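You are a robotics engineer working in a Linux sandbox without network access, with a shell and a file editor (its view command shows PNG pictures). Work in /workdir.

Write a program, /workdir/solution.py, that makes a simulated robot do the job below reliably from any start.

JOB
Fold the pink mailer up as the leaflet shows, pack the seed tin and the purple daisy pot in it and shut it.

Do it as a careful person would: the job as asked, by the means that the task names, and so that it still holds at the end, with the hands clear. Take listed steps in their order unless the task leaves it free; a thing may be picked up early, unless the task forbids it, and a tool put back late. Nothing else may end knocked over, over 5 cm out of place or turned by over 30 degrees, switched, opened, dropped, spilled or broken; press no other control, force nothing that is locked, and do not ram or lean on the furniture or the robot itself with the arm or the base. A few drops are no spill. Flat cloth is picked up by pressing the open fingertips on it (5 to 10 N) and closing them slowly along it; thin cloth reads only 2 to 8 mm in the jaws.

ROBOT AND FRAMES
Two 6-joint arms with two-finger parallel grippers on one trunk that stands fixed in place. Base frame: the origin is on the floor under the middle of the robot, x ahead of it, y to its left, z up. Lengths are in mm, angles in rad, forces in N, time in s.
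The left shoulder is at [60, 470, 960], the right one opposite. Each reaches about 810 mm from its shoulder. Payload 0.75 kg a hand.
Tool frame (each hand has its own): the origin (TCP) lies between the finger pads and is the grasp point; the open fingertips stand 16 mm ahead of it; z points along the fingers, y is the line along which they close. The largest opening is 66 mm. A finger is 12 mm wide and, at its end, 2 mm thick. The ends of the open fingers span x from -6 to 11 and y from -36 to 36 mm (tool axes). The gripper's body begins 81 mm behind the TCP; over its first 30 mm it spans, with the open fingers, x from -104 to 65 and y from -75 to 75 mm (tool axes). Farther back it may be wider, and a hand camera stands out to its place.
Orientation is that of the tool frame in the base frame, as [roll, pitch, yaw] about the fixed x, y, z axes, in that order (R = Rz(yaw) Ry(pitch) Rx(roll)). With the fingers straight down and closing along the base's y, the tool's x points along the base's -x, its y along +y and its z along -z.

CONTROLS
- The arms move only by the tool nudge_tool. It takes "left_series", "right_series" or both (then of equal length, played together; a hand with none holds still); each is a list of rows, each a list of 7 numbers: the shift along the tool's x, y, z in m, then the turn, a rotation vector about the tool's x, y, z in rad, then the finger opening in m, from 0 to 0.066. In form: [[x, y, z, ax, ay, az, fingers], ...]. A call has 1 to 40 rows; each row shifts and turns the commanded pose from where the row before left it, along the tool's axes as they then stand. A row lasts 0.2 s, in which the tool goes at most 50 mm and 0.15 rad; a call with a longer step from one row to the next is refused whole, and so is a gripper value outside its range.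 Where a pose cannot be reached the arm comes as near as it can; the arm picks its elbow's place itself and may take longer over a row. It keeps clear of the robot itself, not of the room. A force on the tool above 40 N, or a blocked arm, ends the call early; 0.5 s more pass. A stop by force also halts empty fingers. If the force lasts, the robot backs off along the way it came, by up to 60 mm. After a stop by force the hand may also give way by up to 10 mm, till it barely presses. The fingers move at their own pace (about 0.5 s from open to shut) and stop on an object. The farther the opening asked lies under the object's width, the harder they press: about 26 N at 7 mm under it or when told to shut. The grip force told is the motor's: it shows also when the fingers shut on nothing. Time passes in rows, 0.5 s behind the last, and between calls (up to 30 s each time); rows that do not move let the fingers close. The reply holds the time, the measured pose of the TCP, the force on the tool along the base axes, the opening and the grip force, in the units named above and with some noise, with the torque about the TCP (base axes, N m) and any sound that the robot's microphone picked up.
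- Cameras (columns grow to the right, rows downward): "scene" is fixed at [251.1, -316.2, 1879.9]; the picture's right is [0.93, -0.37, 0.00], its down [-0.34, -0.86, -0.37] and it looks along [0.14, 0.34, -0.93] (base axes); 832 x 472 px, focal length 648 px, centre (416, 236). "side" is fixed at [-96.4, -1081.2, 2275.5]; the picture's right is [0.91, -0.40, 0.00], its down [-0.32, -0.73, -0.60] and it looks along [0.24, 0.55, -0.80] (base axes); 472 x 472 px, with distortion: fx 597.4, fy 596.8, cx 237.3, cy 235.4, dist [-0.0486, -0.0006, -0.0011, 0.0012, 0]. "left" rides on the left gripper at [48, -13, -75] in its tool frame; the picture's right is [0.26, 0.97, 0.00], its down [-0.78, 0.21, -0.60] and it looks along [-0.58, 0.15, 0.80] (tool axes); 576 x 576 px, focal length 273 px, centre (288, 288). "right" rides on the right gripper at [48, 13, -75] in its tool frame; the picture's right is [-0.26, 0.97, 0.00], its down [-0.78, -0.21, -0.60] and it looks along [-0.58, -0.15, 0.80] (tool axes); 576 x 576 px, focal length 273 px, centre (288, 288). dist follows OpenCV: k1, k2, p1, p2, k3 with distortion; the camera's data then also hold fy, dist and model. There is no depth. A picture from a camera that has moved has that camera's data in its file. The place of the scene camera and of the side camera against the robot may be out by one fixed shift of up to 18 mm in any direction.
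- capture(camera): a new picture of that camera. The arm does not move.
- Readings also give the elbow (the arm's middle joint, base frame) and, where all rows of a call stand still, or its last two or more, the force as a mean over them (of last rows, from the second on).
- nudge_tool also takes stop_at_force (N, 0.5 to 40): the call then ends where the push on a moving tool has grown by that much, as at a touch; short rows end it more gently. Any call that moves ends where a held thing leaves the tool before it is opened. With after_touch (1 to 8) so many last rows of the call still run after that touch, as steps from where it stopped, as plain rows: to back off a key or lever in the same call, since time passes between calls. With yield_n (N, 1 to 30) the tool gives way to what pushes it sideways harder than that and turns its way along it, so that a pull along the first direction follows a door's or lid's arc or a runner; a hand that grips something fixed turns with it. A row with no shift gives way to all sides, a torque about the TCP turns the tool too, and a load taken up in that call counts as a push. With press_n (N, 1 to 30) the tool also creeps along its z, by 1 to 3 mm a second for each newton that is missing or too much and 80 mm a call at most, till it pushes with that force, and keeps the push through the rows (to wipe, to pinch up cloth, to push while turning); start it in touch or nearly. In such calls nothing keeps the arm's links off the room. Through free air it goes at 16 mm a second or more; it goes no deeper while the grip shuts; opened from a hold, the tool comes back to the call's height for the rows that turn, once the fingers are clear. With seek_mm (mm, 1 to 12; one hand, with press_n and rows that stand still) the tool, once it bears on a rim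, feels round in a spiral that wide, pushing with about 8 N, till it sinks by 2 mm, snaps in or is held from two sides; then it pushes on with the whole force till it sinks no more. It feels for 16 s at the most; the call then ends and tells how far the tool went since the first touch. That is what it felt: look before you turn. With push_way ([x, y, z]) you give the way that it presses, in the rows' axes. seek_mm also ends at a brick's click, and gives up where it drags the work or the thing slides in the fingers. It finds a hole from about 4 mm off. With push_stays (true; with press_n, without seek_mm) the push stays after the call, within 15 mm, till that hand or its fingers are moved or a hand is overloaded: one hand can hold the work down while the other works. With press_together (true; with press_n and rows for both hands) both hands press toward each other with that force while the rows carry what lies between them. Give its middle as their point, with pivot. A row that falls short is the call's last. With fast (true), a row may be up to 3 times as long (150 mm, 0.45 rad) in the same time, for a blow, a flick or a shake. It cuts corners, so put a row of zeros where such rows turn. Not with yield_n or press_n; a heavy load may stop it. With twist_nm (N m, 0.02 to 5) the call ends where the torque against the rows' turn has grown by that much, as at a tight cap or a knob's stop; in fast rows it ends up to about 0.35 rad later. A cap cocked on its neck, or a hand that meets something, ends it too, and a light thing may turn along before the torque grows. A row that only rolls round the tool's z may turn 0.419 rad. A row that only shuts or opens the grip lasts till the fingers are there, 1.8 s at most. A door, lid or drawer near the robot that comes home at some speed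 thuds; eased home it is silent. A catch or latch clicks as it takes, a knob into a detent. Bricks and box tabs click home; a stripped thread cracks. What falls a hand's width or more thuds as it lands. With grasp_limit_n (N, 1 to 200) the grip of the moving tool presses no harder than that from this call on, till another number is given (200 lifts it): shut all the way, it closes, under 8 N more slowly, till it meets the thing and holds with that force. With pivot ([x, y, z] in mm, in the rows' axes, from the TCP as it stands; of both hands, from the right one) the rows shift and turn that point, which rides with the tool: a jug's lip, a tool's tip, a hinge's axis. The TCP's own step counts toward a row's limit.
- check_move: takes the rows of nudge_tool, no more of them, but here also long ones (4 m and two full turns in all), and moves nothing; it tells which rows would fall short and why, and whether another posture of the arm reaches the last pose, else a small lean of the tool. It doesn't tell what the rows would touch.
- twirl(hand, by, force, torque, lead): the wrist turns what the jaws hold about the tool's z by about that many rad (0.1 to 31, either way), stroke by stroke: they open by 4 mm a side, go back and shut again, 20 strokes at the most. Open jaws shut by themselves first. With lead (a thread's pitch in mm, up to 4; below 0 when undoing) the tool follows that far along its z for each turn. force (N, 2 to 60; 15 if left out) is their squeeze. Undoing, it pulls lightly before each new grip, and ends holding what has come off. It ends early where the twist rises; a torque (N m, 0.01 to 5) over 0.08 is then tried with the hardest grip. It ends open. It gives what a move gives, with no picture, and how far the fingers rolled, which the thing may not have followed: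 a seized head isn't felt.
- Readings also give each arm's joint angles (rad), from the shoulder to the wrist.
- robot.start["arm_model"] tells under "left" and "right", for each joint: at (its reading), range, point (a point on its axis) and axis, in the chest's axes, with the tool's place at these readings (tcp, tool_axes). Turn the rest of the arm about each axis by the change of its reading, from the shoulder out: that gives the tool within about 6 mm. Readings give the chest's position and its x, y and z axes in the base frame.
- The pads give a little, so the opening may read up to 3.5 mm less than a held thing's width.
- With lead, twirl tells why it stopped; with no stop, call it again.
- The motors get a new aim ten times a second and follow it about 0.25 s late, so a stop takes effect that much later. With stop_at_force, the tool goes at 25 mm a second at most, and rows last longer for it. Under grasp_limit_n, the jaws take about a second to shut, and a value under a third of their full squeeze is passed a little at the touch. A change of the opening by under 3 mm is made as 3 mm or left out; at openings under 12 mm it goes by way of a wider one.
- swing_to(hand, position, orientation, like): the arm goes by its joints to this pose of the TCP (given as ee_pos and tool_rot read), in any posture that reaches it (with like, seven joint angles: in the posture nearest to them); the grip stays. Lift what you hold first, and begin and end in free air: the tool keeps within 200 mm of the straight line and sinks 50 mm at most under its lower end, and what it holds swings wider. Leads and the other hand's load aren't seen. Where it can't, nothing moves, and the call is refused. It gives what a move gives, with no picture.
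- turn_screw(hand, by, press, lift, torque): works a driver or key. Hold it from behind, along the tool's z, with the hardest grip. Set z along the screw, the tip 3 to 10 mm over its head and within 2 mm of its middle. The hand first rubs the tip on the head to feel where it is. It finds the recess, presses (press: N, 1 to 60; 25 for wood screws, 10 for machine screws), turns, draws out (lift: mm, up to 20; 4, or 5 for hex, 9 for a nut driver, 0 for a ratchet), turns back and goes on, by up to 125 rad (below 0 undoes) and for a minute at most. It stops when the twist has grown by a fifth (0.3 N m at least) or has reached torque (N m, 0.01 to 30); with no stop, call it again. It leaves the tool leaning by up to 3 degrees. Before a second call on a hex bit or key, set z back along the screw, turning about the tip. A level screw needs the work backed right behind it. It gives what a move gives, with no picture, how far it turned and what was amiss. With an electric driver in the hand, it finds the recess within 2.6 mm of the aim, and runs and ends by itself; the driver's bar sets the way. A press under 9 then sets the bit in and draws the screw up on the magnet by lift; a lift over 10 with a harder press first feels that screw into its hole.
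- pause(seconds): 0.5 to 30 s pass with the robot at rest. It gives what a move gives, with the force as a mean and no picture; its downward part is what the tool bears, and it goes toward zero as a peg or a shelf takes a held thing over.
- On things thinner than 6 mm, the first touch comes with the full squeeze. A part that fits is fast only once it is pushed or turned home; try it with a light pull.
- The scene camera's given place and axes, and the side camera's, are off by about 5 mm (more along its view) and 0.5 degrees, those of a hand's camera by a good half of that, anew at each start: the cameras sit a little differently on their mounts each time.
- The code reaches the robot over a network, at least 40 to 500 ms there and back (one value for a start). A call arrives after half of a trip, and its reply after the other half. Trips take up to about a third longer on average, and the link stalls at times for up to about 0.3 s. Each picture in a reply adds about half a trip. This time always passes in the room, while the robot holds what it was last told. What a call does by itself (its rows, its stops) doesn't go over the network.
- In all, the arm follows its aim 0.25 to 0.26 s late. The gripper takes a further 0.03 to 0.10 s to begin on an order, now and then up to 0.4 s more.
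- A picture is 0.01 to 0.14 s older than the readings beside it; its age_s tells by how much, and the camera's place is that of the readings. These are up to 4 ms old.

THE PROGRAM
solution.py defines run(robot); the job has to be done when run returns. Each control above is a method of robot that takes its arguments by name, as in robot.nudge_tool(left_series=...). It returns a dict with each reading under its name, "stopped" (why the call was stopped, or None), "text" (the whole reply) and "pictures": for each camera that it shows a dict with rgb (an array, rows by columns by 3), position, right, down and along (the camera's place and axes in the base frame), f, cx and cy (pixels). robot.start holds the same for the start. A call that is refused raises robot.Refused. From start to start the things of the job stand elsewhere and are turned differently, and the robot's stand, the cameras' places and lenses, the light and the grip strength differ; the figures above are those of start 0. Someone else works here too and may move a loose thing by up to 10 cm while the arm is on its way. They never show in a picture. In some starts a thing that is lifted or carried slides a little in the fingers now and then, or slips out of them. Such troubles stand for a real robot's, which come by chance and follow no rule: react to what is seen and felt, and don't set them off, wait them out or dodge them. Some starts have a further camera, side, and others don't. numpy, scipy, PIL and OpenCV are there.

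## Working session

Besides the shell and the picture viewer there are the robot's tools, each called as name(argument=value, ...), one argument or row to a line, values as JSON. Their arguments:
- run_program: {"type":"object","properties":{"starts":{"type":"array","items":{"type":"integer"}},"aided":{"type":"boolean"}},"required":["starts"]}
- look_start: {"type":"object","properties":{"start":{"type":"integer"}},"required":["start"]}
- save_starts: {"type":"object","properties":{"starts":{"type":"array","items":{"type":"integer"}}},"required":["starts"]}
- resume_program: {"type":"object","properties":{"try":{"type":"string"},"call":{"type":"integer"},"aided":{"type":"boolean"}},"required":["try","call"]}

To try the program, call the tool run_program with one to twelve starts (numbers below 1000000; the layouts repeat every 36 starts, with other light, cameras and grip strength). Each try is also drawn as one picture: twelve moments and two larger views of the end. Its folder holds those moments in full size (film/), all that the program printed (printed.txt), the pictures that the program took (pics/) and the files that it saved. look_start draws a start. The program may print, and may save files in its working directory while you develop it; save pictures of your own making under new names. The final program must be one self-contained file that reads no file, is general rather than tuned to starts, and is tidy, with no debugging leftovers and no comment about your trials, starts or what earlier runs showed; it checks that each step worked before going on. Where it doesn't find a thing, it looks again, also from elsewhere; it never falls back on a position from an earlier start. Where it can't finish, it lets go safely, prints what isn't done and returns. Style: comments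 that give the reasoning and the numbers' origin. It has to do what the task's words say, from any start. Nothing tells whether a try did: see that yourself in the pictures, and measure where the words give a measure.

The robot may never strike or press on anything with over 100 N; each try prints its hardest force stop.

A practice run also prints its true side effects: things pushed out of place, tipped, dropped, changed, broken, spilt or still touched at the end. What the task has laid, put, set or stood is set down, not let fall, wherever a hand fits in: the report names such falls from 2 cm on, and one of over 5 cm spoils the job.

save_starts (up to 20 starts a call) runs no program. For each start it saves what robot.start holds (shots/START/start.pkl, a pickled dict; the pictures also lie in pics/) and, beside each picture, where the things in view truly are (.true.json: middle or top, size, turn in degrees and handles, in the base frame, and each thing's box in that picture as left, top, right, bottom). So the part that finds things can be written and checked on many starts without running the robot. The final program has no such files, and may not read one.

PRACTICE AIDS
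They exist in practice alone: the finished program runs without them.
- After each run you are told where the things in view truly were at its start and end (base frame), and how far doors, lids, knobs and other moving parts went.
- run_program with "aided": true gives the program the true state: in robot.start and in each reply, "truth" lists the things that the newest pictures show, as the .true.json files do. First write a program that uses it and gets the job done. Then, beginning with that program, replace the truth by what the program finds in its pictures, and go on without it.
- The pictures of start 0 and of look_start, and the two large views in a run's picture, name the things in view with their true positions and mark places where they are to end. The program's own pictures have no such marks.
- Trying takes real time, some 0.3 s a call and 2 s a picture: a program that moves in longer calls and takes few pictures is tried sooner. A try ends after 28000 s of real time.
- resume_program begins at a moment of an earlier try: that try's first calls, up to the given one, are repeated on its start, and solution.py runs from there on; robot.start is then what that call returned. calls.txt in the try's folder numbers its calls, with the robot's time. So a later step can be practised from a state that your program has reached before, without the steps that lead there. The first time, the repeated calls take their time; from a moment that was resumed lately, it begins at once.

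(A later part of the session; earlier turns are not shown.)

```bash
cd /workdir; head -c 29000 src/5_job.py
```

```text
# ---------------------------------------------------------------- the job

PAD = vec(2.5, 0, 0)            # between the finger pads
HEEL = vec(6.5, 0, 16)          # the edge of the fingertips that meets the card when the hand leans
# Where the middle of the mailer's floor is brought. Flat, its lid must stay short of the
# leaflet; later, the hands need room between its front wall and the robot's platform.
FLAT_PLACE, WORK_PLACE = vec(315, 30), vec(391, 20)
TIN, POT = 'seed tin', 'purple daisy pot'
# Diameter and height; then the fingertips' height on it, the hand's dip and heading and the
# place in the box. These keep the hand off the walls and the raised lid, and the wings' way free.
THINGS = {TIN: (50, 18, 7, 79, 0, (-5, -19)), POT: (42, 36, 21, 66, 20, (19, 26))}
SIDE_U = 12.0                   # where along a side wall the fingers work


class Unfinished(Exception):
    """A part of the job failed however often it was tried."""


def viewing(hand, point, azimuth, dip, roll, distance):
    """The hand placed so that its camera sees this point beside the fingers."""
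    sight = pointing(azimuth, dip, roll)
    axes = sight @ turn((0, np.radians(20), 0))
    camera = CAMERA_ON_HAND * (1, SIDE[hand], 1)
    return Goal(point - distance * sight[:, 2] + axes @ (TIP - camera), axes, TIP, OPEN)


def wing_grip(hand, back, lid, wing, skew, at, width=None, down=0.0):
    """The jaws across a lid wing, the fingers pointing at its crease and `skew` degrees toward the back wall."""
    Q, t = panel_poses({'back': back, 'lid': lid, hand + ' wing': wing})[hand + ' wing']
    return Goal(Q @ sided(hand, *at, 0) + t, Q @ sided_axes(hand, -90 - skew, 0, -90), PAD, width, -down * UP)


def wall_jaws(hand, dip, lean=0.08):
    """Tool axes for jaws across the side wall, with the big camera housing away from the
    lid, and which finger is then the inner one."""
    fingers, up = sided(hand, lean, -cos(dip), -sin(dip)), sided(hand, 0, -sin(dip), cos(dip))
    axes = axes_of(fingers, up)
    return (axes, 1) if axes[0, 0] > 0 else (axes_of(fingers, -up), -1)


def on_ridge(hand):
    """How the shut fingers bear down on a finished side wall."""
    return sided(hand, -5, 79.5, 69), wall_jaws(hand, 52, 0.1)[0], 16, TIP, 0, sided(hand, 0, 10, 32)


class Job:
    def __init__(self, robot):
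        self.arms = Arms(robot)
        self.eyes = Eyes(robot, self.arms)
        self.angles = self.eyes.angles
        self.arms.obstacles = self.obstacles
        self.move, self.travel, self.settle = self.arms.move, self.arms.travel, self.arms.settle
        self.holding = dict.fromkeys(SIDE)      # what each hand holds, and its way off it
        self.things = {}                        # where the things stand that are not packed yet
        self.place, self.leeway = None, 1       # where the mailer should lie for the present step
        self.done = set()

    # ------------------------------------------------------------ looking and holding

    def obstacles(self):
        shape = Shape(self.eyes.state())
        card = np.vstack([COARSE[name] @ Q.T + t for name, Q, t in zip(NAMES, shape.turns, shape.shifts)])
        return np.vstack([np.c_[card, np.full(len(card), 6.0)][card[:, 2] > TABLE + 8], [(0, 0, 0, 0)],
                          *[(*place, TABLE + 15, 30) for place in self.things.values()]])

    def on_table(self, place):
        """A place on the table in the mailer's frame."""
        return self.arms.from_base(vec(*place, TABLE), np.eye(3))[0]

    def back_off(self, hand, distance, width=None):
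        """Opens the jaws and draws the hand back along its fingers."""
        if width is not None:
            self.move({hand: Goal(width=width, push=(0, 0, 0))}, rest=2)
        p, R = self.arms.aim(hand)
        self.move({hand: Goal(p - distance * R[:, 2], tip=np.zeros(3), push=(0, 0, 0))})

    def release(self, hand):
        if self.holding[hand]:
            (_, way_off), self.holding[hand] = self.holding[hand], None
            if way_off is None:
                self.back_off(hand, 65, 40)
            else:
                self.move({hand: [Goal(push=(0, 0, 0)), Goal(self.arms.aimed_tip(hand) + way_off)]})

    def stand_by(self, hand, high=False):
        """The hand waits beside the mailer, with all of it in its camera's view."""
        point, dip = (vec(20, 0, 120), 20) if high else (vec(0, 0, 30), 35)
        goal = viewing(hand, point, -90 * SIDE[hand] - self.eyes.state()[2], dip, 0, 360)
        if np.linalg.norm(self.arms.aimed_tip(hand) - goal.point) > 20:
            self.travel(hand, goal)
        self.arms.resync(hand)

    def look(self, *unsure, high=False, moved=4, free=False):
        """The hands that hold nothing stand by (with `free`, both), and the mailer is measured. `unsure`
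        names the creases that may have changed much, `moved` how far (mm) it may have shifted."""
        hands = [hand for hand in SIDE if free or not self.holding[hand]]
        for hand in hands:
            self.release(hand)
        for hand in hands:
            self.stand_by(hand, high)
        self.eyes.look(hands, unsure, moved)

    def holds(self, hand, what):
        return bool(self.holding[hand]) and self.holding[hand][0] == what

    def let_go(self, *unsure, high=False):
        if any(self.holding.values()):
            self.look(*unsure, high=high, moved=8, free=True)

    def bear_down(self, hand, what, point, axes, force, tip=TIP, width=OPEN, above=(0, 0, 30)):
        self.travel(hand, Goal(point + above, axes, tip, width), [Goal(point)])
        self.move({hand: Goal(point + 6 * UP)}, free=True)
        self.settle(hand, within=1.5)
        self.holding[hand] = (what, vec(*above))
        self.move({hand: [Goal(point), Goal(push=-force * UP)]}, step=3)

    def press(self, hand, what, point, *how, high=False):
        """Holds the mailer down with the fingertips, and looks where that has left it."""
        if self.holds(hand, what):
            return
        self.let_go(high=high)
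        self.bear_down(hand, what, point, *how)
        self.look(high=high)
        if np.linalg.norm((self.arms.tip(hand) - point)[:2]) > 15:
            raise Trouble('the mailer is not where the hand took hold')

    def hold_side(self, hand):
        """On the flat side wall, clear of the ears' swing. It takes more force, as it acts through a crease."""
        self.press(hand, 'side', sided(hand, -10, 142, 5), sided_axes(hand, -90, 38), 26, HEEL)

    def hold_floor(self, hand):
        """Between the standing walls, the hand leaning away from the lid."""
        self.press(hand, 'floor', sided(hand, -8, 22, 5), pointing(180, 98), 20, TIP, 46, (-12, 0, 85))

    def hold_ridge(self, hand):
        self.press(hand, 'ridge', *on_ridge(hand), high=True)

    def hold_front(self, hand, to_place=False):
        """Pinches the front wall, sets it upright, draws the mailer back to its place if asked, and bears down."""
        if self.holds(hand, 'front') and not to_place:
            return
        self.let_go('front')
        now, upright = (on_panel('front', {'front': a}, -99, 36 * SIDE[hand]) for a in (self.angles['front'], 89))
        axes = sided_axes(hand, -90, 68, 180)
        self.travel(hand, Goal(now - 50 * axes[:, 2], axes, PAD, 50), [Goal(upright)])
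        self.move({hand: Goal(now)}, free=True)
        self.holding[hand] = ('front', None)
        self.move({hand: Goal(upright, width=8)}, step=3)
        self.pinch(hand, 'front wall')
        self.angles['front'] = 90
        if to_place:
            self.arms.reframe(vec(*self.place, TABLE), np.eye(3))
            self.move({hand: Goal(upright, axes)}, step=5)
        self.move({hand: Goal(push=-16 * UP)})
        self.look('front', moved=10)

    def pinch(self, hand, what):
        """One layer of card reads about 2 mm in the shut jaws."""
        self.move({hand: Goal(width=0)}, rest=3)
        if not 0.9 < self.arms.arm[hand].opening < 3.5:
            raise Trouble(f'the {what} is not in the jaws')

    def grip(self, hand, what, goal, then, distance=55):
        """Slides the open jaws over a panel along the fingers, and shuts them."""
        self.travel(hand, Goal(goal.point - distance * goal.axes[:, 2], goal.axes, goal.tip, goal.width), [goal, *then])
        self.move({hand: goal}, free=True)
        self.pinch(hand, what)

    def recover(self):
        """Both hands let go and draw back, the holding one last, and everything is measured anew."""
        for hand in sorted(SIDE, key=lambda hand: bool(self.holding[hand])):
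            try:
                if self.holding[hand]:
                    self.release(hand)
                elif (abs(self.arms.tip(hand)) < (240, 230, 60)).all() or (abs(self.arms.tip(hand)) < (240, 140, 240)).all() or self.arms.clearance(hand) < 15:
                    self.move({hand: Goal(width=min(OPEN, self.arms.arm[hand].opening + 14), push=(0, 0, 0))}, rest=2, grasp_limit_n=200)
                    self.back_off(hand, 65)
            except Trouble:
                self.move({hand: Goal(self.arms.aimed_tip(hand) + 40 * UP, push=(0, 0, 0))})
        self.look(*CREASES, moved=100)

    def until(self, what, done, step, *arguments, tries=4):
        """Repeats a step till its result is seen or felt."""
        lost = False
        for attempt in range(tries):
            try:
                if lost:
                    self.recover()
                    lost = False
                if not done():
                    self.put_in_place(1.6 if attempt else 1)
                    step(*arguments)
                if done():
                    return
            except Trouble as trouble:
                print(f'trying again to {what}: {trouble}')
                lost = True
        raise Unfinished(what)

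    # ------------------------------------------------------------ getting ready

    def survey(self):
        """Finds the blank, calibrates both arms and the scene camera on it, and maps the table."""
        eyes, arms = self.eyes, self.arms
        for azimuth in (90, 60, 115):
            for hand, s in SIDE.items():
                self.travel(hand, viewing(hand, self.on_table((400, 30 * s)), -azimuth * s, 50, 0, 500))
                arms.resync(hand)
            if eyes.find_blank():
                break
        else:
            raise Trouble('the mailer is not in sight')
        eyes.sightings.clear()
        for hand, s in SIDE.items():
            away = Goal(arms.aimed_tip(hand), arms.aim(hand)[1], TIP)
            for azimuth, dip, roll in ((90, 48, 0), (50, 62, -90), (15, 70, 180), (75, 45, 180), (100, 55, -90), (70, 62, 0)):
                # Where the blank lies far from this arm, the hand looks at it from nearer its shoulder.
                for nearer in (0, 80, 160):
                    point = vec(50, 0, 0) + nearer * arms.axes.T @ unit((shoulder(hand) - arms.origin) * (1, 1, 0))
                    goal = viewing(hand, point, -azimuth * s - eyes.state()[2], dip, roll * s, 330)
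                    try:
                        if arms.gap(hand, goal.point, goal.axes) > 25:
                            self.travel(hand, goal)
                            eyes.sight(hand)
                            break
                    except Trouble:
                        continue
            self.travel(hand, away)
        eyes.finish_survey()
        self.done.add('survey')

    def in_the_way(self, places, margin=0):
        """Whether things at these places would meet the hands or the blank on its way."""
        u, v = np.moveaxis(places - WORK_PLACE, -1, 0)
        blocked = u < np.interp(v, [-310, -235, -120, -50], [125, 166, 166, 213]) - margin
        for state in np.linspace(self.eyes.state(), np.r_[FLAT_PLACE, np.zeros(1 + len(CREASES))], 8):
            rim = RIM[::3] @ yawed(np.radians(state[2])).T + vec(*state[:2], 0)
            blocked |= cdist(places.reshape(-1, 2), rim[:, :2]).min(1).reshape(blocked.shape) < 42 - margin
        return blocked

    def spare_reach(self, name, places):
        """How much farther out the right hand could take this thing at the dip it is packed at."""
        return 588 + 216 * cos(THINGS[name][3]) - np.linalg.norm(places - shoulder(RIGHT)[:2], axis=-1)

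    def parked(self, name):
        return not self.in_the_way(self.things[name], 7) and self.spare_reach(name, self.things[name]) > 0

    def pick(self, name, dip, roll, then):
        """Takes a thing up with the right hand. `then` gives the goals that follow, for the hand's axes."""
        _, height, low = THINGS[name][:3]
        arms = self.arms
        for _ in range(3):
            place, options = self.things.pop(name), []
            for heading in range(-50, 100, 10):
                axes = pointing(heading - self.eyes.state()[2], dip, roll)
                gap = arms.gap(RIGHT, self.on_table(place) + low * UP, axes)
                options.append((abs(heading - 10) / 10 - min(gap, 15), axes))
            self.things[name] = place
            for _, axes in sorted(options, key=lambda option: option[0]):
                point = self.on_table(place) + low * UP
                try:
                    self.travel(RIGHT, Goal(point + (height + 35) * UP, axes, TIP, OPEN), [Goal(point), *then(point, axes)])
                    break
                except Trouble:
                    continue
            else:
                raise Trouble(f'the {name} is out of reach')
            self.settle(RIGHT)
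            self.things[name] = self.eyes.find_thing(name, place, [RIGHT])
            if np.linalg.norm(self.things[name] - place) < 20:
                break
        point = self.on_table(self.things[name]) + low * UP
        self.move({RIGHT: Goal(point + (height - low + 8) * UP)}, free=True)
        self.settle(RIGHT)
        self.move({RIGHT: Goal(point)}, step=8)
        self.move({RIGHT: Goal(width=20)}, rest=5, grasp_limit_n=12)
        self.check_held(name)
        return then(point, axes)

    def check_held(self, name):
        if not -7 < self.arms.arm[RIGHT].opening - THINGS[name][0] < 3:
            raise Trouble(f'the {name} is not in the jaws')

    def set_down(self, name, point, way_off):
        """Lowers the held thing till it stands, and lets go."""
        self.check_held(name)
        self.settle(RIGHT)
        self.move({RIGHT: Goal(point + 7 * UP)}, step=12)
        self.move({RIGHT: Goal(point - 4 * UP)}, step=3)
        self.check_held(name)
        self.move({RIGHT: Goal(width=self.arms.arm[RIGHT].opening + 8)}, rest=3, grasp_limit_n=200)
        self.move({RIGHT: Goal(point + way_off)}, step=12)

    def park(self, name):
        """Moves a thing to a free spot beyond the right side wall."""
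        self.things[name] = self.eyes.find_thing(name, self.things[name], [])
        other = self.things[TIN if name == POT else POT]
        # The pot is taken at a flatter dip, so it can stand farther out than the tin.
        wish = (555, -260) if name == TIN else (645, -280)
        room = self.eyes.room(self.things.values())
        beside = np.roll(room, -15, axis=1)         # the hand is wide, and the leaflet stands to the left
        cost = (np.linalg.norm(MAP - wish, axis=2) + 5 * np.maximum(0, 45 - room) + 4 * np.maximum(0, 35 - beside)
                + np.maximum(0, 90 - np.linalg.norm(MAP - other, axis=2)) ** 2 / 3 + 1000 * self.in_the_way(MAP)
                + 3000 * ((self.spare_reach(name, MAP) < 15) | (room < 28)))
        spot = MAP[np.unravel_index(cost.argmin(), cost.shape)]
        end = self.on_table(spot) + THINGS[name][2] * UP
        lift = (48 if np.linalg.norm(self.things[name] - other) + np.linalg.norm(spot - other) < np.linalg.norm(spot - self.things[name]) + 110 else 18) * UP
        dip = THINGS[name][3] - 14 * (self.spare_reach(name, self.things[name]) < 0)
        # The camera housing is turned away from the platform or from the leaflet, whichever is nearer.
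        roll = 0 if self.things[name][0] < 380 else 180
        home = pointing(8 - self.eyes.state()[2], dip, roll)
        way = self.pick(name, dip, roll, lambda point, axes: [Goal(point + lift), Goal(end + lift, home), Goal(end)])
        self.move({RIGHT: way[:-1]}, free=True)
        self.set_down(name, end, 65 * UP)
        self.things[name] = self.eyes.find_thing(name, spot, [RIGHT])

    def put_in_place(self, strictness):
        """The hands only reach all round the mailer within about 8 mm, 14 mm and 3.5 degrees of its place."""
        for _ in range(3):
            if self.place is None or (strictness * abs(self.eyes.state()[:3] - (*self.place, 0)) < self.leeway * vec(8, 14, 3.5)).all():
                return
            if max(self.angles[hand + ' outer'] for hand in SIDE) < 10:
                self.slide()
            else:
                self.hold_front(RIGHT, True)

    def slide(self):
        """Drags the mailer to its place and squares it, by the fingertips of both hands pressed on flat
        panels far apart: side wall, ear or wing, whichever first keeps the hand off the platform.
        At a dip under 55 degrees the pads would not touch, and the fingers' shells have no grip."""
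        self.let_go()
        arms, state, ways = self.arms, self.eyes.state()[:3], {}
        for hand in SIDE:
            spots = [sided(hand, u, v, 5) for u, v in ([(30, 125), (85, 105), (178, 100)] if self.angles['back'] < 15 else [(-10, 138)])]
            spot = next((spot for spot in spots if (arms.origin + arms.axes @ spot)[0] > 320), spots[-1])
            self.bear_down(hand, 'slide', spot, arms.axes.T @ sided_axes(hand, -82, 55), 14, HEEL, 0)
            path = [self.on_table((x, y)) + arms.axes.T @ yawed(np.radians(heading)) @ spot
                    for x, y, heading in np.linspace(state, (*self.place, 0), 6)]
            # The table holds back with about half of the press, and the soft joints would trail by that.
            drags = [6 * step / max(np.linalg.norm(step), 2) - 14 * UP for step in np.diff(path, axis=0)]
            ways[hand] = [Goal(push=drags[0]), *[Goal(point, push=drag) for point, drag in zip(path[1:], drags)]]
        self.move(ways, step=8)
        for _ in range(3):
            if max(np.linalg.norm(arms.miss(hand)[:2]) for hand in SIDE) > 3:
                self.move({hand: Goal(push=arms.exerted(hand) * (1, 1, 0) - 14 * UP) for hand in SIDE})
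        self.move({hand: Goal((*arms.tip(hand)[:2], 5), push=-14 * UP) for hand in SIDE})
        for hand in SIDE:
            self.release(hand)
        arms.reframe(vec(*self.place, TABLE), np.eye(3))
        self.look(moved=25)

    # ------------------------------------------------------------ front and back wall

    def prise(self, hand, crease, out, length, angle):
        """Lifts a flap off the table. A fingertip slides along the table into its cut edge and
        presses on it toward the crease; the pad's friction then carries the edge up its arc."""
        depth = min(15, length * sin(max(angle, 0)))
        axes = pointing(np.degrees(np.arctan2(-out[1], -out[0])), 80, -90)

        def edge(a, force):
            along = cos(a) * out + sin(a) * UP
            return Goal(crease + length * along + depth * axes[:, 2], push=-force * along)

        arc = [edge(angle + a, 8 if depth < 8 else 5) for a in (3, 6, 12, 18, 26, 34, 42, 50, 58, 66, 74) if angle + a < 78]
        start = edge(angle, 0).point
        self.travel(hand, Goal(start + 9 * out + 45 * UP, axes, pad_tip(1), OPEN), [Goal(start), *arc])
        self.move({hand: Goal(start + 9 * out + 6 * UP)}, free=True)
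        self.settle(hand)
        if start[2] < 2:
            self.move({hand: [Goal(start + 6 * out), Goal(push=-10 * UP)]}, step=3)
            start[2] = self.arms.tip(hand)[2]
            self.move({hand: [Goal(start + 6 * out, push=-6 * UP), Goal(start, push=-11 * out - 6 * UP)]}, step=3)
        else:
            self.move({hand: [Goal(start + 6 * out), edge(angle, 4)]}, step=3)
        self.move({hand: [*arc, Goal(push=(0, 0, 0)), Goal(arc[-1].point + 47 * out - 8 * UP)]})

    def prise_wing(self):
        """The left lid wing, bent up a little, is the handle by which the back wall is raised."""
        self.press(RIGHT, 'lid', vec(170, -52, 5), pointing(70, 46), 16, HEEL)
        self.prise(LEFT, vec(182, 72, 0), vec(0, 1, 0), 56.5, self.angles['left wing'])
        self.angles['left wing'] = 30
        self.look('left wing')

    def raise_back(self):
        """Lid and back wall go up together. The wing unbends on the way, which keeps the arm in reach."""
        self.press(RIGHT, 'flat floor', vec(4, -50, 5), pointing(76, 38), 18, HEEL, 24)

        def at(back, wing=None):
            return wing_grip(LEFT, back, np.interp(back, [30, 90], [0, -3]),
                             np.interp(back, [0, 90], [38, 10]) if wing is None else wing, 15, (178, 110))

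        first = at(self.angles['back'], max(self.angles['left wing'], 38 - self.angles['back']))
        first.width = 40
        way = [at(a) for a in [*range(int(self.angles['back']) + 5, 98, 4), 90, 80, 70, 60, 50, 42]]
        self.grip(LEFT, 'lid wing', first, way)
        self.move({LEFT: way})
        self.back_off(LEFT, 55, 34)
        self.release(RIGHT)
        self.angles.update({'back': 40, 'left wing': 24})
        self.look('back', 'left wing')

    def bend_front(self):
        """No finger gets under the flat front wall. So it is held down while the rest of the
        mailer is swung up about its crease, by the lid wing."""
        self.press(RIGHT, 'front wall', vec(-85, -30, 5), pointing(66, 41), 16, HEEL, 22, (-18, -50, 60))
        now, crease = self.angles['back'], vec(-54, 0, CARD / 2)

        def at(a):
            goal, swing = wing_grip(LEFT, np.interp(a, [0, 30], [now, 46]), 0, 15, 25, (182, 110)), turn((0, -np.radians(a), 0))
            return Goal(crease + swing @ (goal.point - crease), swing @ goal.axes, PAD)

        way = [at(a) for a in (*range(7, 64, 7), 54, 44, 34, 24, 16, 8, 0)]
        self.grip(LEFT, 'lid wing', wing_grip(LEFT, now, self.angles['lid'], self.angles['left wing'], 25, (182, 110), 44), way)
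        self.move({LEFT: way[:-4]})
        self.release(RIGHT)
        self.move({LEFT: way[-4:]})
        self.back_off(LEFT, 55, 34)
        self.angles['front'] = 27
        self.look('front', 'back', 'left wing', moved=15)

    def overfold_back(self):
        """A crease springs back to about six tenths of how far it was bent, so the wall has to go
        to some 145 degrees to stay upright. The left hand takes it as far as the platform
        lets it; then a finger of the right hand presses it on down."""
        self.hold_side(RIGHT)

        def at(back, down=0):
            return wing_grip(LEFT, back, np.interp(back, [44, 90, 160], [0, -7, -10]),
                             np.interp(back, [44, 90, 130], [25, 10, -3]), 32, (185, 110), down=down)

        def finger(back, down=0, off=4):
            return Goal(on_panel('back', {'back': back}, 104, -55, -off), pointing(119, 45, -60), TIP, 0, -down * UP)

        now = self.angles['back']
        first = wing_grip(LEFT, now, self.angles['lid'], self.angles['left wing'], 32, (185, 110), 44)
        way = [at(a, np.interp(a, [44, 70, 128], [0, 4, 6])) for a in np.linspace(now, 130, 18)[1:]]
        self.grip(LEFT, 'lid wing', first, [*way, at(150)])
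        self.move({LEFT: way})
        self.angles.update({'back': 128, 'lid': -4, 'left wing': -3})
        self.release(RIGHT)
        self.travel(RIGHT, finger(128, off=35), [finger(128), finger(165)])
        self.move({RIGHT: finger(128, 3)}, step=6)
        self.move({LEFT: [at(136, 5), at(143, 3), at(150, 2)], RIGHT: [finger(138, 6), finger(146, 8), finger(154, 10)]}, step=6)
        self.back_off(LEFT, 55, 30)
        self.move({RIGHT: finger(162, 13)}, step=6, rest=2)
        self.move({RIGHT: [finger(a, (a - 100) / 10) for a in range(160, 99, -10)] + [finger(88), Goal(finger(88).point + (22, -25, 15))]})
        self.angles.update({'back': 83, 'lid': 0, 'left wing': 8})
        self.look('back', 'lid', 'left wing', moved=20)

    def overfold_front(self):
        """A finger under the raised edge stands the wall up and presses it on over the floor.
        It works near the holding hand, so that the push does not turn the mailer."""
        self.hold_side(RIGHT)
        now = self.angles['front']
        depth = min(15, 64.2 * sin(now) - 2)

        def at(a, force=0, off=1.4):
            width, axes = np.interp(a, [90, 120, 150], [66, 40, 28]), pointing(0, np.interp(a, [90, 150], [80, 66]), -90)
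            if a < 80:
                point = on_panel('front', {'front': a}, -118.2, -62, -off) + depth * axes[:, 2]
            else:
                point = on_panel('front', {'front': a}, -118.2 + depth, -62, -off)
            return Goal(point, axes, pad_tip(1, width), width, force * (vec(cos(a), 0, -sin(a)) if a < 90 else -UP))

        first = at(now, 2)
        self.travel(LEFT, Goal(first.point + (-12, 0, 50), first.axes, first.tip, OPEN), [first, at(150)])
        self.move({LEFT: Goal(first.point + (-12, 0, 0))}, free=True)
        self.settle(LEFT)
        self.move({LEFT: [first] + [at(a, 4) for a in np.arange(now + 4, 61, 7)]}, step=5)
        self.move({LEFT: [at(a, force) for a, force in ((70, 3), (79, 2)) if a > now] + [at(a, (a - 90) / 9) for a in range(90, 141, 10)]})
        self.move({LEFT: at(156, 12)}, step=5, rest=2)
        self.move({LEFT: [at(a, (a - 90) / 9) for a in range(140, 89, -10)] + [at(79, 0, 8), Goal((-80, -62, 95))]})
        self.angles['front'] = 74
        self.look('front')

    # ------------------------------------------------------------ ears and side walls

    def squeeze(self, hand, flap, along, reach):
        """Folds a flap that is already well bent flat onto its panel, so that it stays at a right
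        angle. One finger swings it round while the other waits behind the panel; then the jaws
        shut on both layers. Returns whether they did: two layers read 4 to 7 mm."""
        Q, t = panel_poses({**self.angles, flap: 0})[flap]
        crease, inside, axis = Q @ vec(along, PANELS[flap][1][1], 0) + t, Q[:, 2], Q @ vec(*PANELS[flap][2], 0)
        out = np.cross(inside, axis)
        fingers = -cos(26) * out - sin(26) * np.sign(axis[2]) * axis
        pad = 1 if axes_of(fingers, inside)[2, 0] < 0 else -1
        axes = axes_of(fingers, pad * inside)

        def at(a, force=0, off=2.4):
            onward = cos(a) * inside - sin(a) * out
            point = crease + reach * (cos(a) * out + sin(a) * inside) - off * onward
            width = (point - crease) @ inside + np.interp(a, [110, 135], [10, 2.5]) if a >= 90 else reach + 11
            return Goal(point, axes, pad_tip(pad, width), width, force * onward)

        now = min(self.angles[flap], 85)
        first = at(now, off=14)
        way = [at(a, force) for a, force in (*zip(np.linspace(now, 90, 4), (0, 1, 1.5, 1.5)), (105, 1.5), (120, 1), (132, 0), (144, 0), (154, 0))]
        self.travel(hand, Goal(first.point - 35 * fingers, axes, first.tip, first.width), way)
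        self.move({hand: first}, free=True)
        self.settle(hand)
        self.move({hand: way})
        self.move({hand: Goal(width=0, tip=TIP)}, rest=3)
        caught = 3.2 < self.arms.arm[hand].opening < 12
        self.move({hand: [at(a) for a in (150, 135, 120, 100, 90)] + [at(90, off=25)]})
        self.back_off(hand, 35)
        self.angles[flap] = 96
        if caught:
            self.done.add(flap)

    def fold_ear(self, hand, wall):
        """The shut fingertips sweep the ear inward, close to the floor where the wall gives least."""
        self.hold_floor(OTHER[hand])
        ear, end = f'{hand} {wall} ear', 1 if wall == 'back' else -1

        def at(a, off=4):
            point = on_panel(ear, {**self.angles, ear: a}, 66 * end, 122 * SIDE[hand], -off)
            return Goal(np.maximum(point, (-np.inf, -np.inf, 12)), sided_axes(hand, -90 - end * np.interp(a, [0, 110], [16, -5]), 40), TIP, 0)

        now = self.angles[ear]
        if now < 45:
            first, way = at(now, 22), [at(a) for a in (10, 25, 45, 70, 95, 120) if a > now]
            self.travel(hand, Goal(first.point + sided(hand, 0, 25, 15), first.axes, TIP, 0), way)
            self.move({hand: first}, free=True)
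            self.settle(hand)
            self.move({hand: way}, step=6)
            self.move({hand: [at(100), at(80), at(60), at(45), at(45, 14)]})
            self.back_off(hand, 40)
            self.angles[ear] = 58
        self.squeeze(hand, ear, 84 * end, 24)
        self.look(ear, wall)

    def lean_lid(self):
        """Bends the lid back a little, out of the way of the hands that fold the side walls,
        and brings the back wall upright again."""
        self.hold_front(RIGHT)

        def at(back, lid, wing, width=None):
            return wing_grip(LEFT, back, lid, wing, 20, (165, 100), width)

        way = [at(90, a, -14) for a in (-8, -16, -24, -38)] + [at(88, -24, -3), at(88, -12, -3)]
```

```bash
cd /workdir; tail -c +29001 src/5_job.py
```

```text
        self.grip(LEFT, 'lid wing', at(self.angles['back'], self.angles['lid'], self.angles['left wing'], 45), way)
        self.move({LEFT: way})
        self.back_off(LEFT, 55, 45)
        self.angles.update({'back': 84, 'lid': -11, 'left wing': 0})
        self.done.add('lean')
        self.look('back', 'lid', 'left wing', high=True)

    def fold_side(self, hand):
        """Stands the outer wall up and rolls the inner wall over the ears, down into its slots."""
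        holder, s = OTHER[hand], SIDE[hand]
        self.hold_front(holder)
        chain = [f'{hand} {part}' for part in ('outer', 'top', 'inner')]

        def under(a):
            """The shut fingers under the flap's end, which they raise to this angle."""
            axes, pad = wall_jaws(hand, 38, 0.2)
            slant, depth = max(a, 60), np.interp(a, [60, 88], [34, 50])
            return Goal(sided(hand, SIDE_U, 83.4 + 135.5 * cos(a) - depth * cos(slant) + 3 * sin(slant),
                              1.4 + 135.5 * sin(a) - depth * sin(slant) - 3 * cos(slant)),
                        axes @ yawed(-s * np.radians(np.interp(a, [24, 88], [102, 80]))), pad_tip(pad, 0), 0)

        def on_inner(outer, top, inner, along, dip, off=2.0, clear=0, roll=0):
            """One finger on the inner wall; the other, once the jaws open, stands `clear` of the upright outer wall."""
            axes, pad = wall_jaws(hand, dip)
            point = on_panel(chain[2], dict(zip(chain, (outer, top, inner))), SIDE_U, (155.1 + along) * s, -off)
            width = 0 if roll else (85.3 + clear - s * point[1]) / sin(dip)
            return Goal(point, axes @ yawed(-s * np.radians(roll)), pad_tip(pad, width), width)

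        def on_outer(a, off=2.0):
            """One finger under the ridge of the outer wall, the other over the inner wall."""
            (axes, pad), width = wall_jaws(hand, a / 2 + 22), np.interp(a, [70, 90], [64, 52])
            return Goal(on_panel(chain[0], {chain[0]: a}, SIDE_U, 132 * s, -off), axes, pad_tip(-pad, width), width)

        over = [on_inner(*x) for x in ((91, 15, 8, 13, 44, 4.5, 0, 70), (91, 35, 8, 13, 56, 4.5, 0, 45), (91, 55, 8, 13, 68, 3.5, 0, 20),
                                       (91, 70, 8, 14, 74, 3, 10), (91, 82, 10, 16, 76, 2.4, 12), (91, 80, 30, 22, 82, 2.4, 11))]
        down = [on_inner(*x) for x in ((91, 80, 50, 33, 88, 2, 6), (90, 82, 58, 46, 90, 2, 1), (90, 84, 64, 58, 90))]
        # The finger rises as it pushes the inner wall home, which eases the tabs over the floor.
        home = [on_inner(90, *x, 90, 1.4) for x in ((82, 78, 57), (76, 91, 54), (68, 105, 51), (64, 117, 48))]
        outer, top, inner = (self.angles[name] for name in chain)
        if top + inner > 60:
            first, way = on_outer(outer, 12), [on_outer(a) for a in np.linspace(outer, 89, 5)]
            self.travel(hand, Goal(first.point - 60 * first.axes[:, 2], first.axes, first.tip, first.width), way + down + home)
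            self.move({hand: first}, free=True)
            self.move({hand: way}, step=8)
        else:
            way = [under(a) for a in (24, 30, 36, 44, 52, 60, 68, 76, 82, 88)]
            self.travel(hand, Goal(sided(hand, SIDE_U, 240, 35), way[0].axes, way[0].tip, 0), way + over + down + home)
            self.move({hand: Goal(sided(hand, SIDE_U, 232, 9))}, free=True)
            self.settle(hand)
            # The holding hand tips the mailer about its far edge, which lifts the flap off the table.
            grip, axes = self.arms.aimed_tip(holder), self.arms.aim(holder)[1]
            edge, tipped = sided(holder, 0, 83.4, 0), turn((s * np.radians(10), 0, 0))
            self.move({holder: Goal(edge + tipped @ (grip - edge), tipped @ axes, push=(0, 0, 0))}, step=6)
            self.move({hand: [Goal(sided(hand, SIDE_U, 203, 9)), way[0]]}, step=8)
            self.move({holder: [Goal(grip, axes), Goal(push=-14 * UP)], hand: way[1:3]}, step=6)
            self.angles.update(zip(chain, (27, 10, 9)))
            self.eyes.look([holder], chain, 6)
            self.move({hand: way[3:]})
            self.move({hand: over}, step=6)
        self.move({hand: down}, step=6)
        self.arms.clicks = 0
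        self.move({hand: home}, step=3)
        for grip in (10, 13):
            if self.arms.clicks < 2:
                # Squeezed home, then lightly pinched, the inner wall is drawn down into its slots by the sliding fingers.
                self.move({hand: Goal(width=0, tip=TIP)}, rest=3, grasp_limit_n=200)
                self.move({hand: [Goal(push=-2 * grip * UP), Goal(self.arms.aimed_tip(hand) - 6 * UP)]}, step=2, rest=2, grasp_limit_n=grip)
                self.move({hand: Goal(self.arms.tip(hand) - 2 * UP, push=(0, 0, 0))})
        self.move({hand: Goal(width=24, tip=TIP)}, rest=3, grasp_limit_n=200)
        self.back_off(hand, 85)
        self.angles.update(zip(chain, (90, 81, 98)))
        self.angles.update({f'{hand} front ear': 90, f'{hand} back ear': 90})
        self.look(*chain, 'back')
        if self.side_stands(hand) and self.arms.clicks < 2:
            self.bear_down(hand, 'ridge', *on_ridge(hand))
            self.look()

    def side_stands(self, hand):
        return self.angles[hand + ' outer'] > 82 and self.angles[hand + ' top'] + self.angles[hand + ' inner'] > 165

    # ------------------------------------------------------------ packing and shutting

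    def pack(self, name):
        """The thing is carried round the lid's wing and in over the side wall."""
        _, _, low, dip, heading, place = THINGS[name]
        self.let_go()
        self.things[name] = self.eyes.find_thing(name, self.things[name], [])
        end, axes = vec(*place, CARD + low), pointing(heading, dip, 180)
        way = self.pick(name, dip, 180, lambda point, _: [
            Goal(point + 46 * UP), Goal((point[0], min(point[1], -235), 46 + low)), Goal((-30, -225, 46 + low), axes),
            Goal((-30, -190, 80 + low)), Goal((-30, end[1], 80 + low)), Goal(end + (-8, 0, 76)), Goal(end)])
        self.move({RIGHT: way[:-1]}, free=True)
        self.set_down(name, end, vec(-12, 0, 95))
        del self.things[name]
        self.look()

    def bend_tuck(self):
        self.hold_ridge(RIGHT)

        def at(tuck, lid=-6, width=None):
            Q, t = panel_poses({'back': 90, 'lid': lid, 'tuck': tuck})['tuck']
            return Goal(Q @ vec(262, 57, 0) + t, Q @ pointing(-112, 0, -90), PAD, width)

        now = self.angles['tuck']
        way = [at(a) for a in (*np.arange(now, 130, 15), 138, 120, 105, 90, 75)]
        self.grip(LEFT, 'tuck flap', at(now, self.angles['lid'] + self.angles['back'] - 90, 50), way, 45)
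        self.move({LEFT: way})
        self.back_off(LEFT, 55, 36)
        self.angles.update({'tuck': 68, 'lid': -7})
        self.look('tuck', 'lid', high=True)

    def fold_wing(self, hand):
        """The lid gives way to a push, so the wing is first rolled round in loose jaws."""
        self.hold_ridge(OTHER[hand])
        wing = hand + ' wing'

        def at(a, width=None, back=0):
            Q, t = panel_poses({**self.angles, wing: a})[wing]
            fingers = Q @ sided(hand, -sin(14), -cos(14), 0)
            axes = min((axes_of(fingers, k * Q[:, 2]) for k in (1, -1)), key=lambda R: R[2, 0])
            return Goal(Q @ sided(hand, 172, 92, 0) + t - back * fingers, axes, TIP, width)

        now = self.angles[wing]
        if now < 40:
            way = [at(a) for a in (*np.linspace(now, 106, 9), 93, 80, 66, 53)]
            self.travel(hand, at(now, 40, 60), way)
            self.move({hand: at(now, 40)}, free=True)
            self.move({hand: Goal(width=6)}, rest=2)
            self.move({hand: way})
            self.back_off(hand, 55, 30)
            self.angles[wing] = 45
        self.squeeze(hand, wing, 155, 33)
        self.look(wing, 'lid', high=True)

    def shut_lid(self, hand=RIGHT):
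        """The open jaws straddle the corner of lid and tuck. They hold the tuck bent in so far
        that it passes inside the front wall, which takes 108 degrees, and carry the lid down."""
        self.hold_ridge(OTHER[hand])
        s = SIDE[hand]

        def straddle(lid, tuck, along, dip, gap=0, force=0):
            ahead, across = vec(cos(dip), 0, -sin(dip)), vec(sin(dip), 0, cos(dip))
            axes, pad = axes_of(cos(28) * ahead - vec(0, s * sin(28), 0), across), -1
            if axes[1, 0] * s < 0:
                axes, pad = axes @ yawed(np.pi), 1
            angles = {'back': 90, 'lid': lid, 'tuck': tuck}
            point = on_panel('tuck', angles, 223.7 + along, 24 * s, -3)
            top = np.array([on_panel('lid', angles, u, 0, -2.5) for u in range(225, 170, -2)]) - point
            width = min(OPEN, (top[top @ ahead <= max(0, top[0] @ ahead)] @ across).max() + gap)
            return Goal(point, axes, pad_tip(pad, width), width, -force * vec(cos(lid), 0, sin(lid)))

        now, tuck = self.angles['lid'] + self.angles['back'] - 90, self.angles['tuck']
        way = [straddle(*x) for x in ((now, tuck, 30, 80, 14), (now + 2, 100, 30, 80, 14), (now + 4, 126, 30, 80, 10))]
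        way += [straddle(lid, np.interp(lid, [57, 72], [132, 118]), np.interp(lid, [10, 57, 72], [28, 22, 16]), np.interp(lid, [10, 72], [80, 64]), 0, 1.5)
                for lid in (10, 22, 34, 46, 57, 65, 72) if lid > now + 4]
        last = way[-1]
        press = [Goal(on_panel('lid', {'back': 90, 'lid': lid}, 203, 24 * s, -3), last.axes, pad_tip(-np.sign(last.tip[1]), 52), 52, -force * UP)
                 for lid, force in ((72, 1), (80, 2), (86, 3), (90, 4), (90, 10))]
        self.travel(hand, Goal(way[0].point + 30 * UP, way[0].axes, way[0].tip, way[0].width), way + press)
        self.settle(hand)
        self.move({hand: way}, step=8)
        self.move({hand: press}, step=5, rest=2)
        self.move({hand: [Goal(push=(0, 0, 0)), Goal(press[-1].point + 60 * UP)]})
        self.angles.update({'lid': 90, 'tuck': 89})
        self.look('lid', 'tuck', free=True)

    # ------------------------------------------------------------ all of it

    def plan(self):
        """Each part of the job in the leaflet's order: its name, the test that it is done, and the step that does it."""
        angles, done = self.angles, self.done
        yield 'find the mailer', lambda: 'survey' in done, self.survey
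        for name in THINGS:
            yield f'find the {name}', lambda: name in self.things, lambda: self.things.update({name: self.eyes.find_thing(name, None, list(SIDE))})
        for name in sorted(THINGS, key=lambda name: -self.things[name][0]):
            yield f'move the {name} aside', lambda: self.parked(name), self.park, name
        self.place, self.leeway = FLAT_PLACE, 1.5
        yield 'prise up a lid wing', lambda: angles['left wing'] > 24, self.prise_wing
        yield 'raise the back wall', lambda: angles['back'] > 26, self.raise_back
        self.place, self.leeway = WORK_PLACE, 1
        yield 'bend the front wall', lambda: angles['front'] > 16, self.bend_front
        yield 'fold the back wall', lambda: angles['back'] > 74, self.overfold_back
        yield 'fold the front wall', lambda: angles['front'] > 64, self.overfold_front
        self.leeway = 1.25
        for hand in SIDE:
            for wall in ('back', 'front'):
                ear = f'{hand} {wall} ear'
                yield f'fold the {ear}', lambda: ear in done and angles[ear] > 80, self.fold_ear, hand, wall
        self.leeway = 1.6
        yield 'lean the lid back', lambda: 'lean' in done and angles['back'] > 77, self.lean_lid
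        for hand in SIDE:
            yield f'fold the {hand} side wall', lambda: self.side_stands(hand), self.fold_side, hand
        for name in THINGS:
            yield f'pack the {name}', lambda: name not in self.things, self.pack, name
        yield 'bend the tuck flap', lambda: angles['tuck'] > 55, self.bend_tuck
        for hand in SIDE:
            yield f'fold the {hand} lid wing', lambda: angles[hand + ' wing'] > 84, self.fold_wing, hand
        yield 'shut the lid', lambda: angles['lid'] + angles['back'] > 172, self.shut_lid


def run(robot):
    job = Job(robot)
    try:
        for part in job.plan():
            job.until(*part)
    except Unfinished as what:
        print(f'Not done: could not {what}, nor do what comes after it.')
        try:
            job.recover()
        except Trouble as trouble:
            print(f'The hands may not be clear: {trouble}')
    else:
        print('The mailer is folded, packed and shut.')
```

```bash
cd /workdir; cat src/4_see.py
```

```text
# ---------------------------------------------------------------- seeing

NAMES = list(PANELS)
CREASES = NAMES[1:]
TABLE_COLOUR = vec(118, 140, 163)
CAMERA_ON_HAND = vec(48, -13, -75)


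def rim_points(step=4.0):
    """Points along the rim of every panel, the outward direction there, and the panel."""
    rows = []
    for i, name in enumerate(NAMES):
        a = np.array(PANELS[name][3], float)
        b = np.roll(a, -1, 0)
        way = np.sign((a[:, 0] * b[:, 1] - a[:, 1] * b[:, 0]).sum())
        for p, q in zip(a, b):
            count, d = max(1, int(np.linalg.norm(q - p) / step)), unit(q - p)
            rows += [(*(p + (q - p) * (k + 0.5) / count), 0, way * d[1], -way * d[0], 0, i) for k in range(count)]
    rows = np.array(rows)
    return rows[:, :3], rows[:, 3:6], rows[:, 6].astype(int)


def panel_map():
    """Which panel lies at each half millimetre of the flat blank."""
    labels = np.full((1280, 1280), -1, np.int16)
    for i, name in enumerate(NAMES):
        cv2.fillPoly(labels, [np.round(np.array(PANELS[name][3]) * 16 + 5116).astype(np.int32)], i, shift=3)
    return labels


def hangs_on(name, crease):
    return name == crease or (name is not None and hangs_on(PANELS[name][0], crease))


RIM, RIM_OUT, RIM_PANEL = rim_points()
PANEL_MAP = panel_map()
HANGS_ON = np.array([[hangs_on(name, crease) for crease in CREASES] for name in NAMES])


class Shape:
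    """The mailer in the base frame. Its state is x, y, heading and the creases' angles, in mm and degrees."""

    def __init__(self, state):
        self.state = state
        self.origin, self.axes = vec(*state[:2], TABLE), yawed(np.radians(state[2]))
        poses = panel_poses(dict(zip(CREASES, state[3:])))
        self.turns = self.axes @ np.array([poses[name][0] for name in NAMES])
        self.shifts = np.array([poses[name][1] for name in NAMES]) @ self.axes.T + self.origin

    def hit(self, place, rays):
        """The panel that each ray from this place meets first, or -1."""
        start = np.einsum('pji,pj->pi', self.turns, place - self.shifts).astype(np.float32)[:, :, None]
        way = self.turns.transpose(0, 2, 1).astype(np.float32) @ rays.T.astype(np.float32)
        far = -start[:, 2] / (way[:, 2] + 1e-9)
        cell = np.clip(2 * (start[:, :2] + far[:, None] * way[:, :2]) + 640, 0, 1279).astype(np.int32)
        far[(far < 0) | (PANEL_MAP[cell[:, 1], cell[:, 0]] != np.arange(len(NAMES))[:, None])] = np.inf
        return np.where(far.min(0) < np.inf, far.argmin(0), -1)

    def rates(self, points, panels):
        """How points on these panels move with each number of the state."""
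        pivots = np.array([self.turns[i] @ vec(*PANELS[name][1], 0) + self.shifts[i] for i, name in enumerate(NAMES) if i])
        axes = np.array([self.turns[i] @ vec(*PANELS[name][2], 0) for i, name in enumerate(NAMES) if i])
        folds = np.cross(axes, points[:, None] - pivots) * HANGS_ON[panels][:, :, None]
        turns = np.concatenate([np.cross(UP, points - self.origin)[:, None], folds], 1)
        return np.concatenate([np.tile(np.eye(3)[:2], (len(points), 1, 1)), np.radians(turns)], 1)


def sample(image, pixels):
    pixels = pixels.astype(np.float32)
    return cv2.remap(image, pixels[..., 0], pixels[..., 1], cv2.INTER_LINEAR, borderValue=0)


class View:
    """A picture, with its camera's pose and how far that may be out (rad, mm)."""

    def __init__(self, picture, axes, place, slack):
        self.axes, self.place, self.slack = axes, place, slack
        self.f, self.centre = picture['f'], vec(picture['cx'], picture['cy']) - 0.5
        rgb = cv2.GaussianBlur(np.asarray(picture['rgb'], np.float32), (0, 0), 0.7)
        r, g, b = rgb.transpose(2, 0, 1)
        self.card = ((r - g > np.minimum(0.08 * r, 0.5 * (255 - g)) + 3) & (r > 70) & (g - b < 0.25 * (r - g))).astype(np.float32)
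        bluish = rgb[(rgb[..., 2] > rgb[..., 0] + 15) & (rgb[..., 1] > 70)]
        self.rgb = rgb * (TABLE_COLOUR / np.median(bluish, 0) if len(bluish) > 2000 else np.ones(3)).astype(np.float32)
        r, g, b = self.rgb.transpose(2, 0, 1)
        self.table = ((b - r > 0.07 * b + 2) & (g > r) & (g > 40)).astype(np.float32)
        self.warmth = r - b

    def project(self, points):
        seen = (points - self.place) @ self.axes
        return self.centre + self.f * seen[..., :2] / np.maximum(seen[..., 2:], 1)

    def rays(self, pixels):
        return np.c_[(pixels - self.centre) / self.f, np.ones(len(pixels))] @ self.axes.T

    def within(self, points, pixels):
        return ((points - self.place) @ self.axes[:, 2] > 30) & (pixels > 3).all(-1) & (pixels < vec(*self.card.shape[::-1]) - 4).all(-1)

    def edges(self, shape):
        """The panel rims that this camera should see: their points, panels, pixels and
        outward directions in the picture, and the panel seen beyond each (-1 for none)."""
        turns = shape.turns[RIM_PANEL]
        points = np.einsum('nij,nj->ni', turns, RIM) + shape.shifts[RIM_PANEL]
        out, face = np.einsum('nij,nj->ni', turns, RIM_OUT), turns[:, :, 2]
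        middle = self.project(points)
        along = self.project(points + np.cross(face, out)) - middle
        across = along[:, ::-1] * (1, -1) / (np.linalg.norm(along, axis=1, keepdims=True) + 1e-9)
        across *= np.sign(((self.project(points + out) - middle) * across).sum(1, keepdims=True))
        points = points + 0.75 * face * np.sign(((self.project(points + face) - middle) * across).sum(1, keepdims=True))
        pixels = self.project(points)
        shown = self.within(points, pixels) & (shape.hit(self.place, self.rays(middle - 1.2 * across)) == RIM_PANEL)
        beyond = shape.hit(self.place, self.rays(pixels[shown] + 2.5 * across[shown]))
        return points[shown], RIM_PANEL[shown], pixels[shown], across[shown], beyond

    def match(self, shape, reach):
        """Rim points that have a step from card to table within `reach` pixels, and where that is."""
        points, panels, pixels, across, beyond = self.edges(shape)
        if not len(points):
            return points, panels, pixels, across
        steps = np.arange(-reach - 3, reach + 3.1, 0.5)
        line = pixels[:, None] + across[:, None] * steps[:, None]
        warmth, steps = sample(self.warmth, line), steps[6:-6]
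        rise = (warmth[:, 5:-7] - warmth[:, 7:-5]) * (sample(self.card, line)[:, :-12] > 0.5) * (sample(self.table, line)[:, 12:] > 0.5)
        best, rows = np.argmax(rise / (1 + (steps / reach) ** 2), 1), np.arange(len(rise))
        near = np.clip(best[:, None] + np.arange(-3, 4), 0, len(steps) - 1)
        weight = np.maximum(rise[rows[:, None], near], 0) ** 2 + 1e-6
        found = pixels + across * ((weight * steps[near]).sum(1) / weight.sum(1))[:, None]
        good = (beyond < 0) & (rise[rows, best] > 8)
        return points[good], panels[good], found[good], across[good]


def fit(views, state, spread, reaches):
    """Moves the mailer's state and the views' cameras till the rims lie on the pictures'
    edges. `spread` tells how far each number of the state may be out. Returns the new
    state and the number of rim points that then fit to within a pixel."""
    spread = np.concatenate([spread] + [np.repeat(view.slack, 3) for view in views])
    moved, size, state = np.zeros(len(spread)), len(state), state.copy()
    for reach in reaches:
        shape, rows, misses = Shape(state), [], []
        for i, view in enumerate(views):
            points, panels, found, across = view.match(shape, reach)
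            seen = (points - view.place) @ view.axes
            slope = view.f / seen[:, 2:] * np.c_[across, -(across * seen[:, :2]).sum(1) / seen[:, 2]] @ view.axes.T
            row = np.zeros((len(points), len(spread)))
            row[:, :size] = np.einsum('nkj,nj->nk', shape.rates(points, panels), slope)
            row[:, size + 6 * i:size + 6 * i + 6] = np.c_[np.cross(slope, points - view.place), -slope]
            rows.append(row * spread)
            misses.append(((view.project(points) - found) * across).sum(1))
        rows, misses, step = np.vstack(rows), np.concatenate(misses), np.zeros(len(spread))
        for scale in (reach / 2, reach / 4, reach / 6):
            weight = 1 / (1 + ((misses + rows @ step) / max(scale, 0.5)) ** 2) ** 2 / max(scale, 1)
            step = -np.linalg.solve(rows.T @ (rows * weight[:, None]) + np.eye(len(spread)), rows.T @ (weight * misses) + moved)
        moved += step
        change = step * spread
        state += change[:size]
        for view, own in zip(views, change[size:].reshape(-1, 6)):
            view.axes, view.place = turn(own[:3]) @ view.axes, view.place + own[3:]
    return state, int((abs(misses + rows @ step) < 1).sum())


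CELL = 4.0
MAP = np.mgrid[60:900:CELL, -520:620:CELL].transpose(1, 2, 0)


def from_above(view, image, height=0.0):
    """What a view shows of a level plane over the table, cell by cell."""
    points = np.dstack([MAP, np.full(MAP.shape[:2], TABLE + height)])
    pixels = view.project(points)
    return sample(image, np.where(view.within(points, pixels)[..., None], pixels, -9))


def search(views, state):
    """Where on the table, at any heading, the flat blank's outline covers most card and
    least table. Returns that state and the share of the outline that was seen as card."""
    evidence = sum(from_above(view, view.card - view.table) for view in views).clip(-1, 1)
    best = (-np.inf, state)
    for heading in range(-180, 180, 3):
        stencil = np.zeros((151, 151), np.float32)
        for _, _, _, outline in PANELS.values():
            corners = np.array(outline) @ yawed(np.radians(heading))[:2, :2].T / CELL + 75
            cv2.fillPoly(stencil, [np.round(corners[:, ::-1] * 8).astype(np.int32)], 1, shift=3)
        score = cv2.filter2D(evidence, -1, stencil / stencil.sum(), borderType=cv2.BORDER_CONSTANT)
        if score.max() > best[0]:
            best = (score.max(), np.r_[MAP[np.unravel_index(score.argmax(), score.shape)], heading, state[3:]])
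    return best[1], best[0]


def given_pose(picture):
    u, _, vt = np.linalg.svd(np.column_stack([picture['right'], picture['down'], picture['along']]))
    return u @ vt, np.array(picture['position'], float)


class Eyes:
    """The cameras, their calibration, and what they have shown of the mailer."""

    def __init__(self, robot, arms):
        self.robot, self.arms = robot, arms
        self.mount = {hand: np.zeros(6) for hand in SIDE}
        self.scene = None
        self.angles = dict.fromkeys(CREASES, 0.0)
        self.sightings = []

    def state(self):
        axes = self.arms.axes
        return vec(*self.arms.origin[:2], np.degrees(np.arctan2(axes[1, 0], axes[0, 0])), *self.angles.values())

    def believe(self, state):
        self.arms.reframe(vec(*state[:2], TABLE), yawed(np.radians(state[2])))
        self.angles.update(zip(CREASES, state[3:]))

    def shoot(self, camera):
        return self.robot.capture(camera=camera)['pictures'][camera]

    def camera_pose(self, hand, q, on_tool, offset, mount):
        p, R = forward(hand, q + offset)
        return R @ turn(mount[:3]) @ on_tool[0], p + R @ (on_tool[1] + mount[3:])

    def on_tool(self, hand, picture):
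        (axes, place), (p, R) = given_pose(picture), self.arms.arm[hand].measured
        return R.T @ axes, R.T @ (place - p)

    def view(self, camera):
        picture = self.shoot(camera)
        if camera == 'scene':
            return View(picture, *(self.scene or given_pose(picture)), (0.0003, 0.3))
        arm = self.arms.arm[camera]
        return View(picture, *self.camera_pose(camera, arm.q, self.on_tool(camera, picture), arm.offset, self.mount[camera]), (0.004, 1.0))

    def sight(self, hand):
        """Finds the hand's camera against the flat blank, for the calibration."""
        picture, arm, state = self.shoot(hand), self.arms.arm[hand], self.state()
        on_tool = self.on_tool(hand, picture)
        view = View(picture, *self.camera_pose(hand, arm.q, on_tool, arm.offset, self.mount[hand]), (0.1, 25))
        count = fit([view], state, np.zeros(len(state)), (50, 40, 30, 20, 12, 8, 5, 3, 2, 2))[1]
        if count >= 100:
            self.sightings.append((hand, arm.q, on_tool, self.arms.from_base(view.place, view.axes), view))
            self.calibrate()
        return count >= 100

    def calibrate(self):
        """The joints read some degrees off, the same all through a start. These offsets, the
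        cameras' seats on the hands and the blank's place are what best explains all sightings."""
        state = self.state()
        spread = np.r_[30, 30, 3, np.tile(np.r_[0.02, 0.02, 0.02, 0.06, 0.06, 0.06, [0.005] * 3, [2.5] * 3], 2)]

        def misses(x):
            change, out = x * spread, [x]
            origin, axes = vec(*(state[:2] + change[:2]), TABLE), yawed(np.radians(state[2] + change[2]))
            for hand, q, on_tool, (place, seen), _ in self.sightings:
                own = change[3:15] if hand == LEFT else change[15:]
                R, c = self.camera_pose(hand, q, on_tool, own[:6], own[6:])
                error = axes @ seen @ R.T
                ahead = 90 * forward(hand, q)[1][:, 2]
                out += [(origin + axes @ place + error @ ahead - c - ahead) / 0.7, turn_of(error) / 0.004]
            return np.concatenate(out)

        change = least_squares(misses, np.zeros(len(spread)), loss='soft_l1', f_scale=2).x * spread
        for hand, own in zip(SIDE, change[3:].reshape(2, 12)):
            self.arms.arm[hand].recalibrate(own[:6])
            self.mount[hand] = own[6:]
        state[:3] += change[:3]
        self.believe(state)

    def find_blank(self):
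        """The scene camera alone places the blank better than the hands' do before their calibration."""
        flat = np.zeros(3 + len(CREASES))
        for cameras in (['scene'], list(SIDE)):
            views = [self.view(camera) for camera in cameras]
            state, share = search(views, flat)
            if share > 0.55:
                self.believe(state)
                self.overview = views[0]
                return True
        return False

    def finish_survey(self):
        """Sets the scene camera by the blank and maps where the table is bare."""
        if min(sum(sighting[0] == hand for sighting in self.sightings) for hand in SIDE) < 3:
            raise Trouble('the hands had too few good views of the blank')
        self.scene, state = None, self.state()
        scene = self.view('scene')
        scene.slack = (0.01, 12)
        before, after = (search([view], state)[0] for view in (self.overview, scene))
        if np.linalg.norm((after - before)[:3]) > 9:
            raise Trouble('the blank has been moved')
        fit([scene], state, 0 * state, (20, 14, 10, 6, 4, 3, 2, 2))
        self.scene = (scene.axes, scene.place)
        self.overview.axes, self.overview.place = self.scene
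        views = [scene]
        for _, _, _, (place, axes), view in self.sightings:
            view.place, view.axes = self.arms.to_base(place, axes)
            views.append(view)
        self.bare = np.max([from_above(view, np.maximum(view.table, view.card)) for view in views], 0) > 0.5
        self.views = views

    def room(self, things):
        """For each cell, how far it is to the table's edge or to anything but the mailer and these things."""
        for place in things:
            self.bare |= np.linalg.norm(MAP - place, axis=2) < 32
        return CELL * cv2.distanceTransform(cv2.morphologyEx(self.bare.astype(np.uint8), cv2.MORPH_CLOSE, np.ones((5, 5))), cv2.DIST_L2, 5)
```

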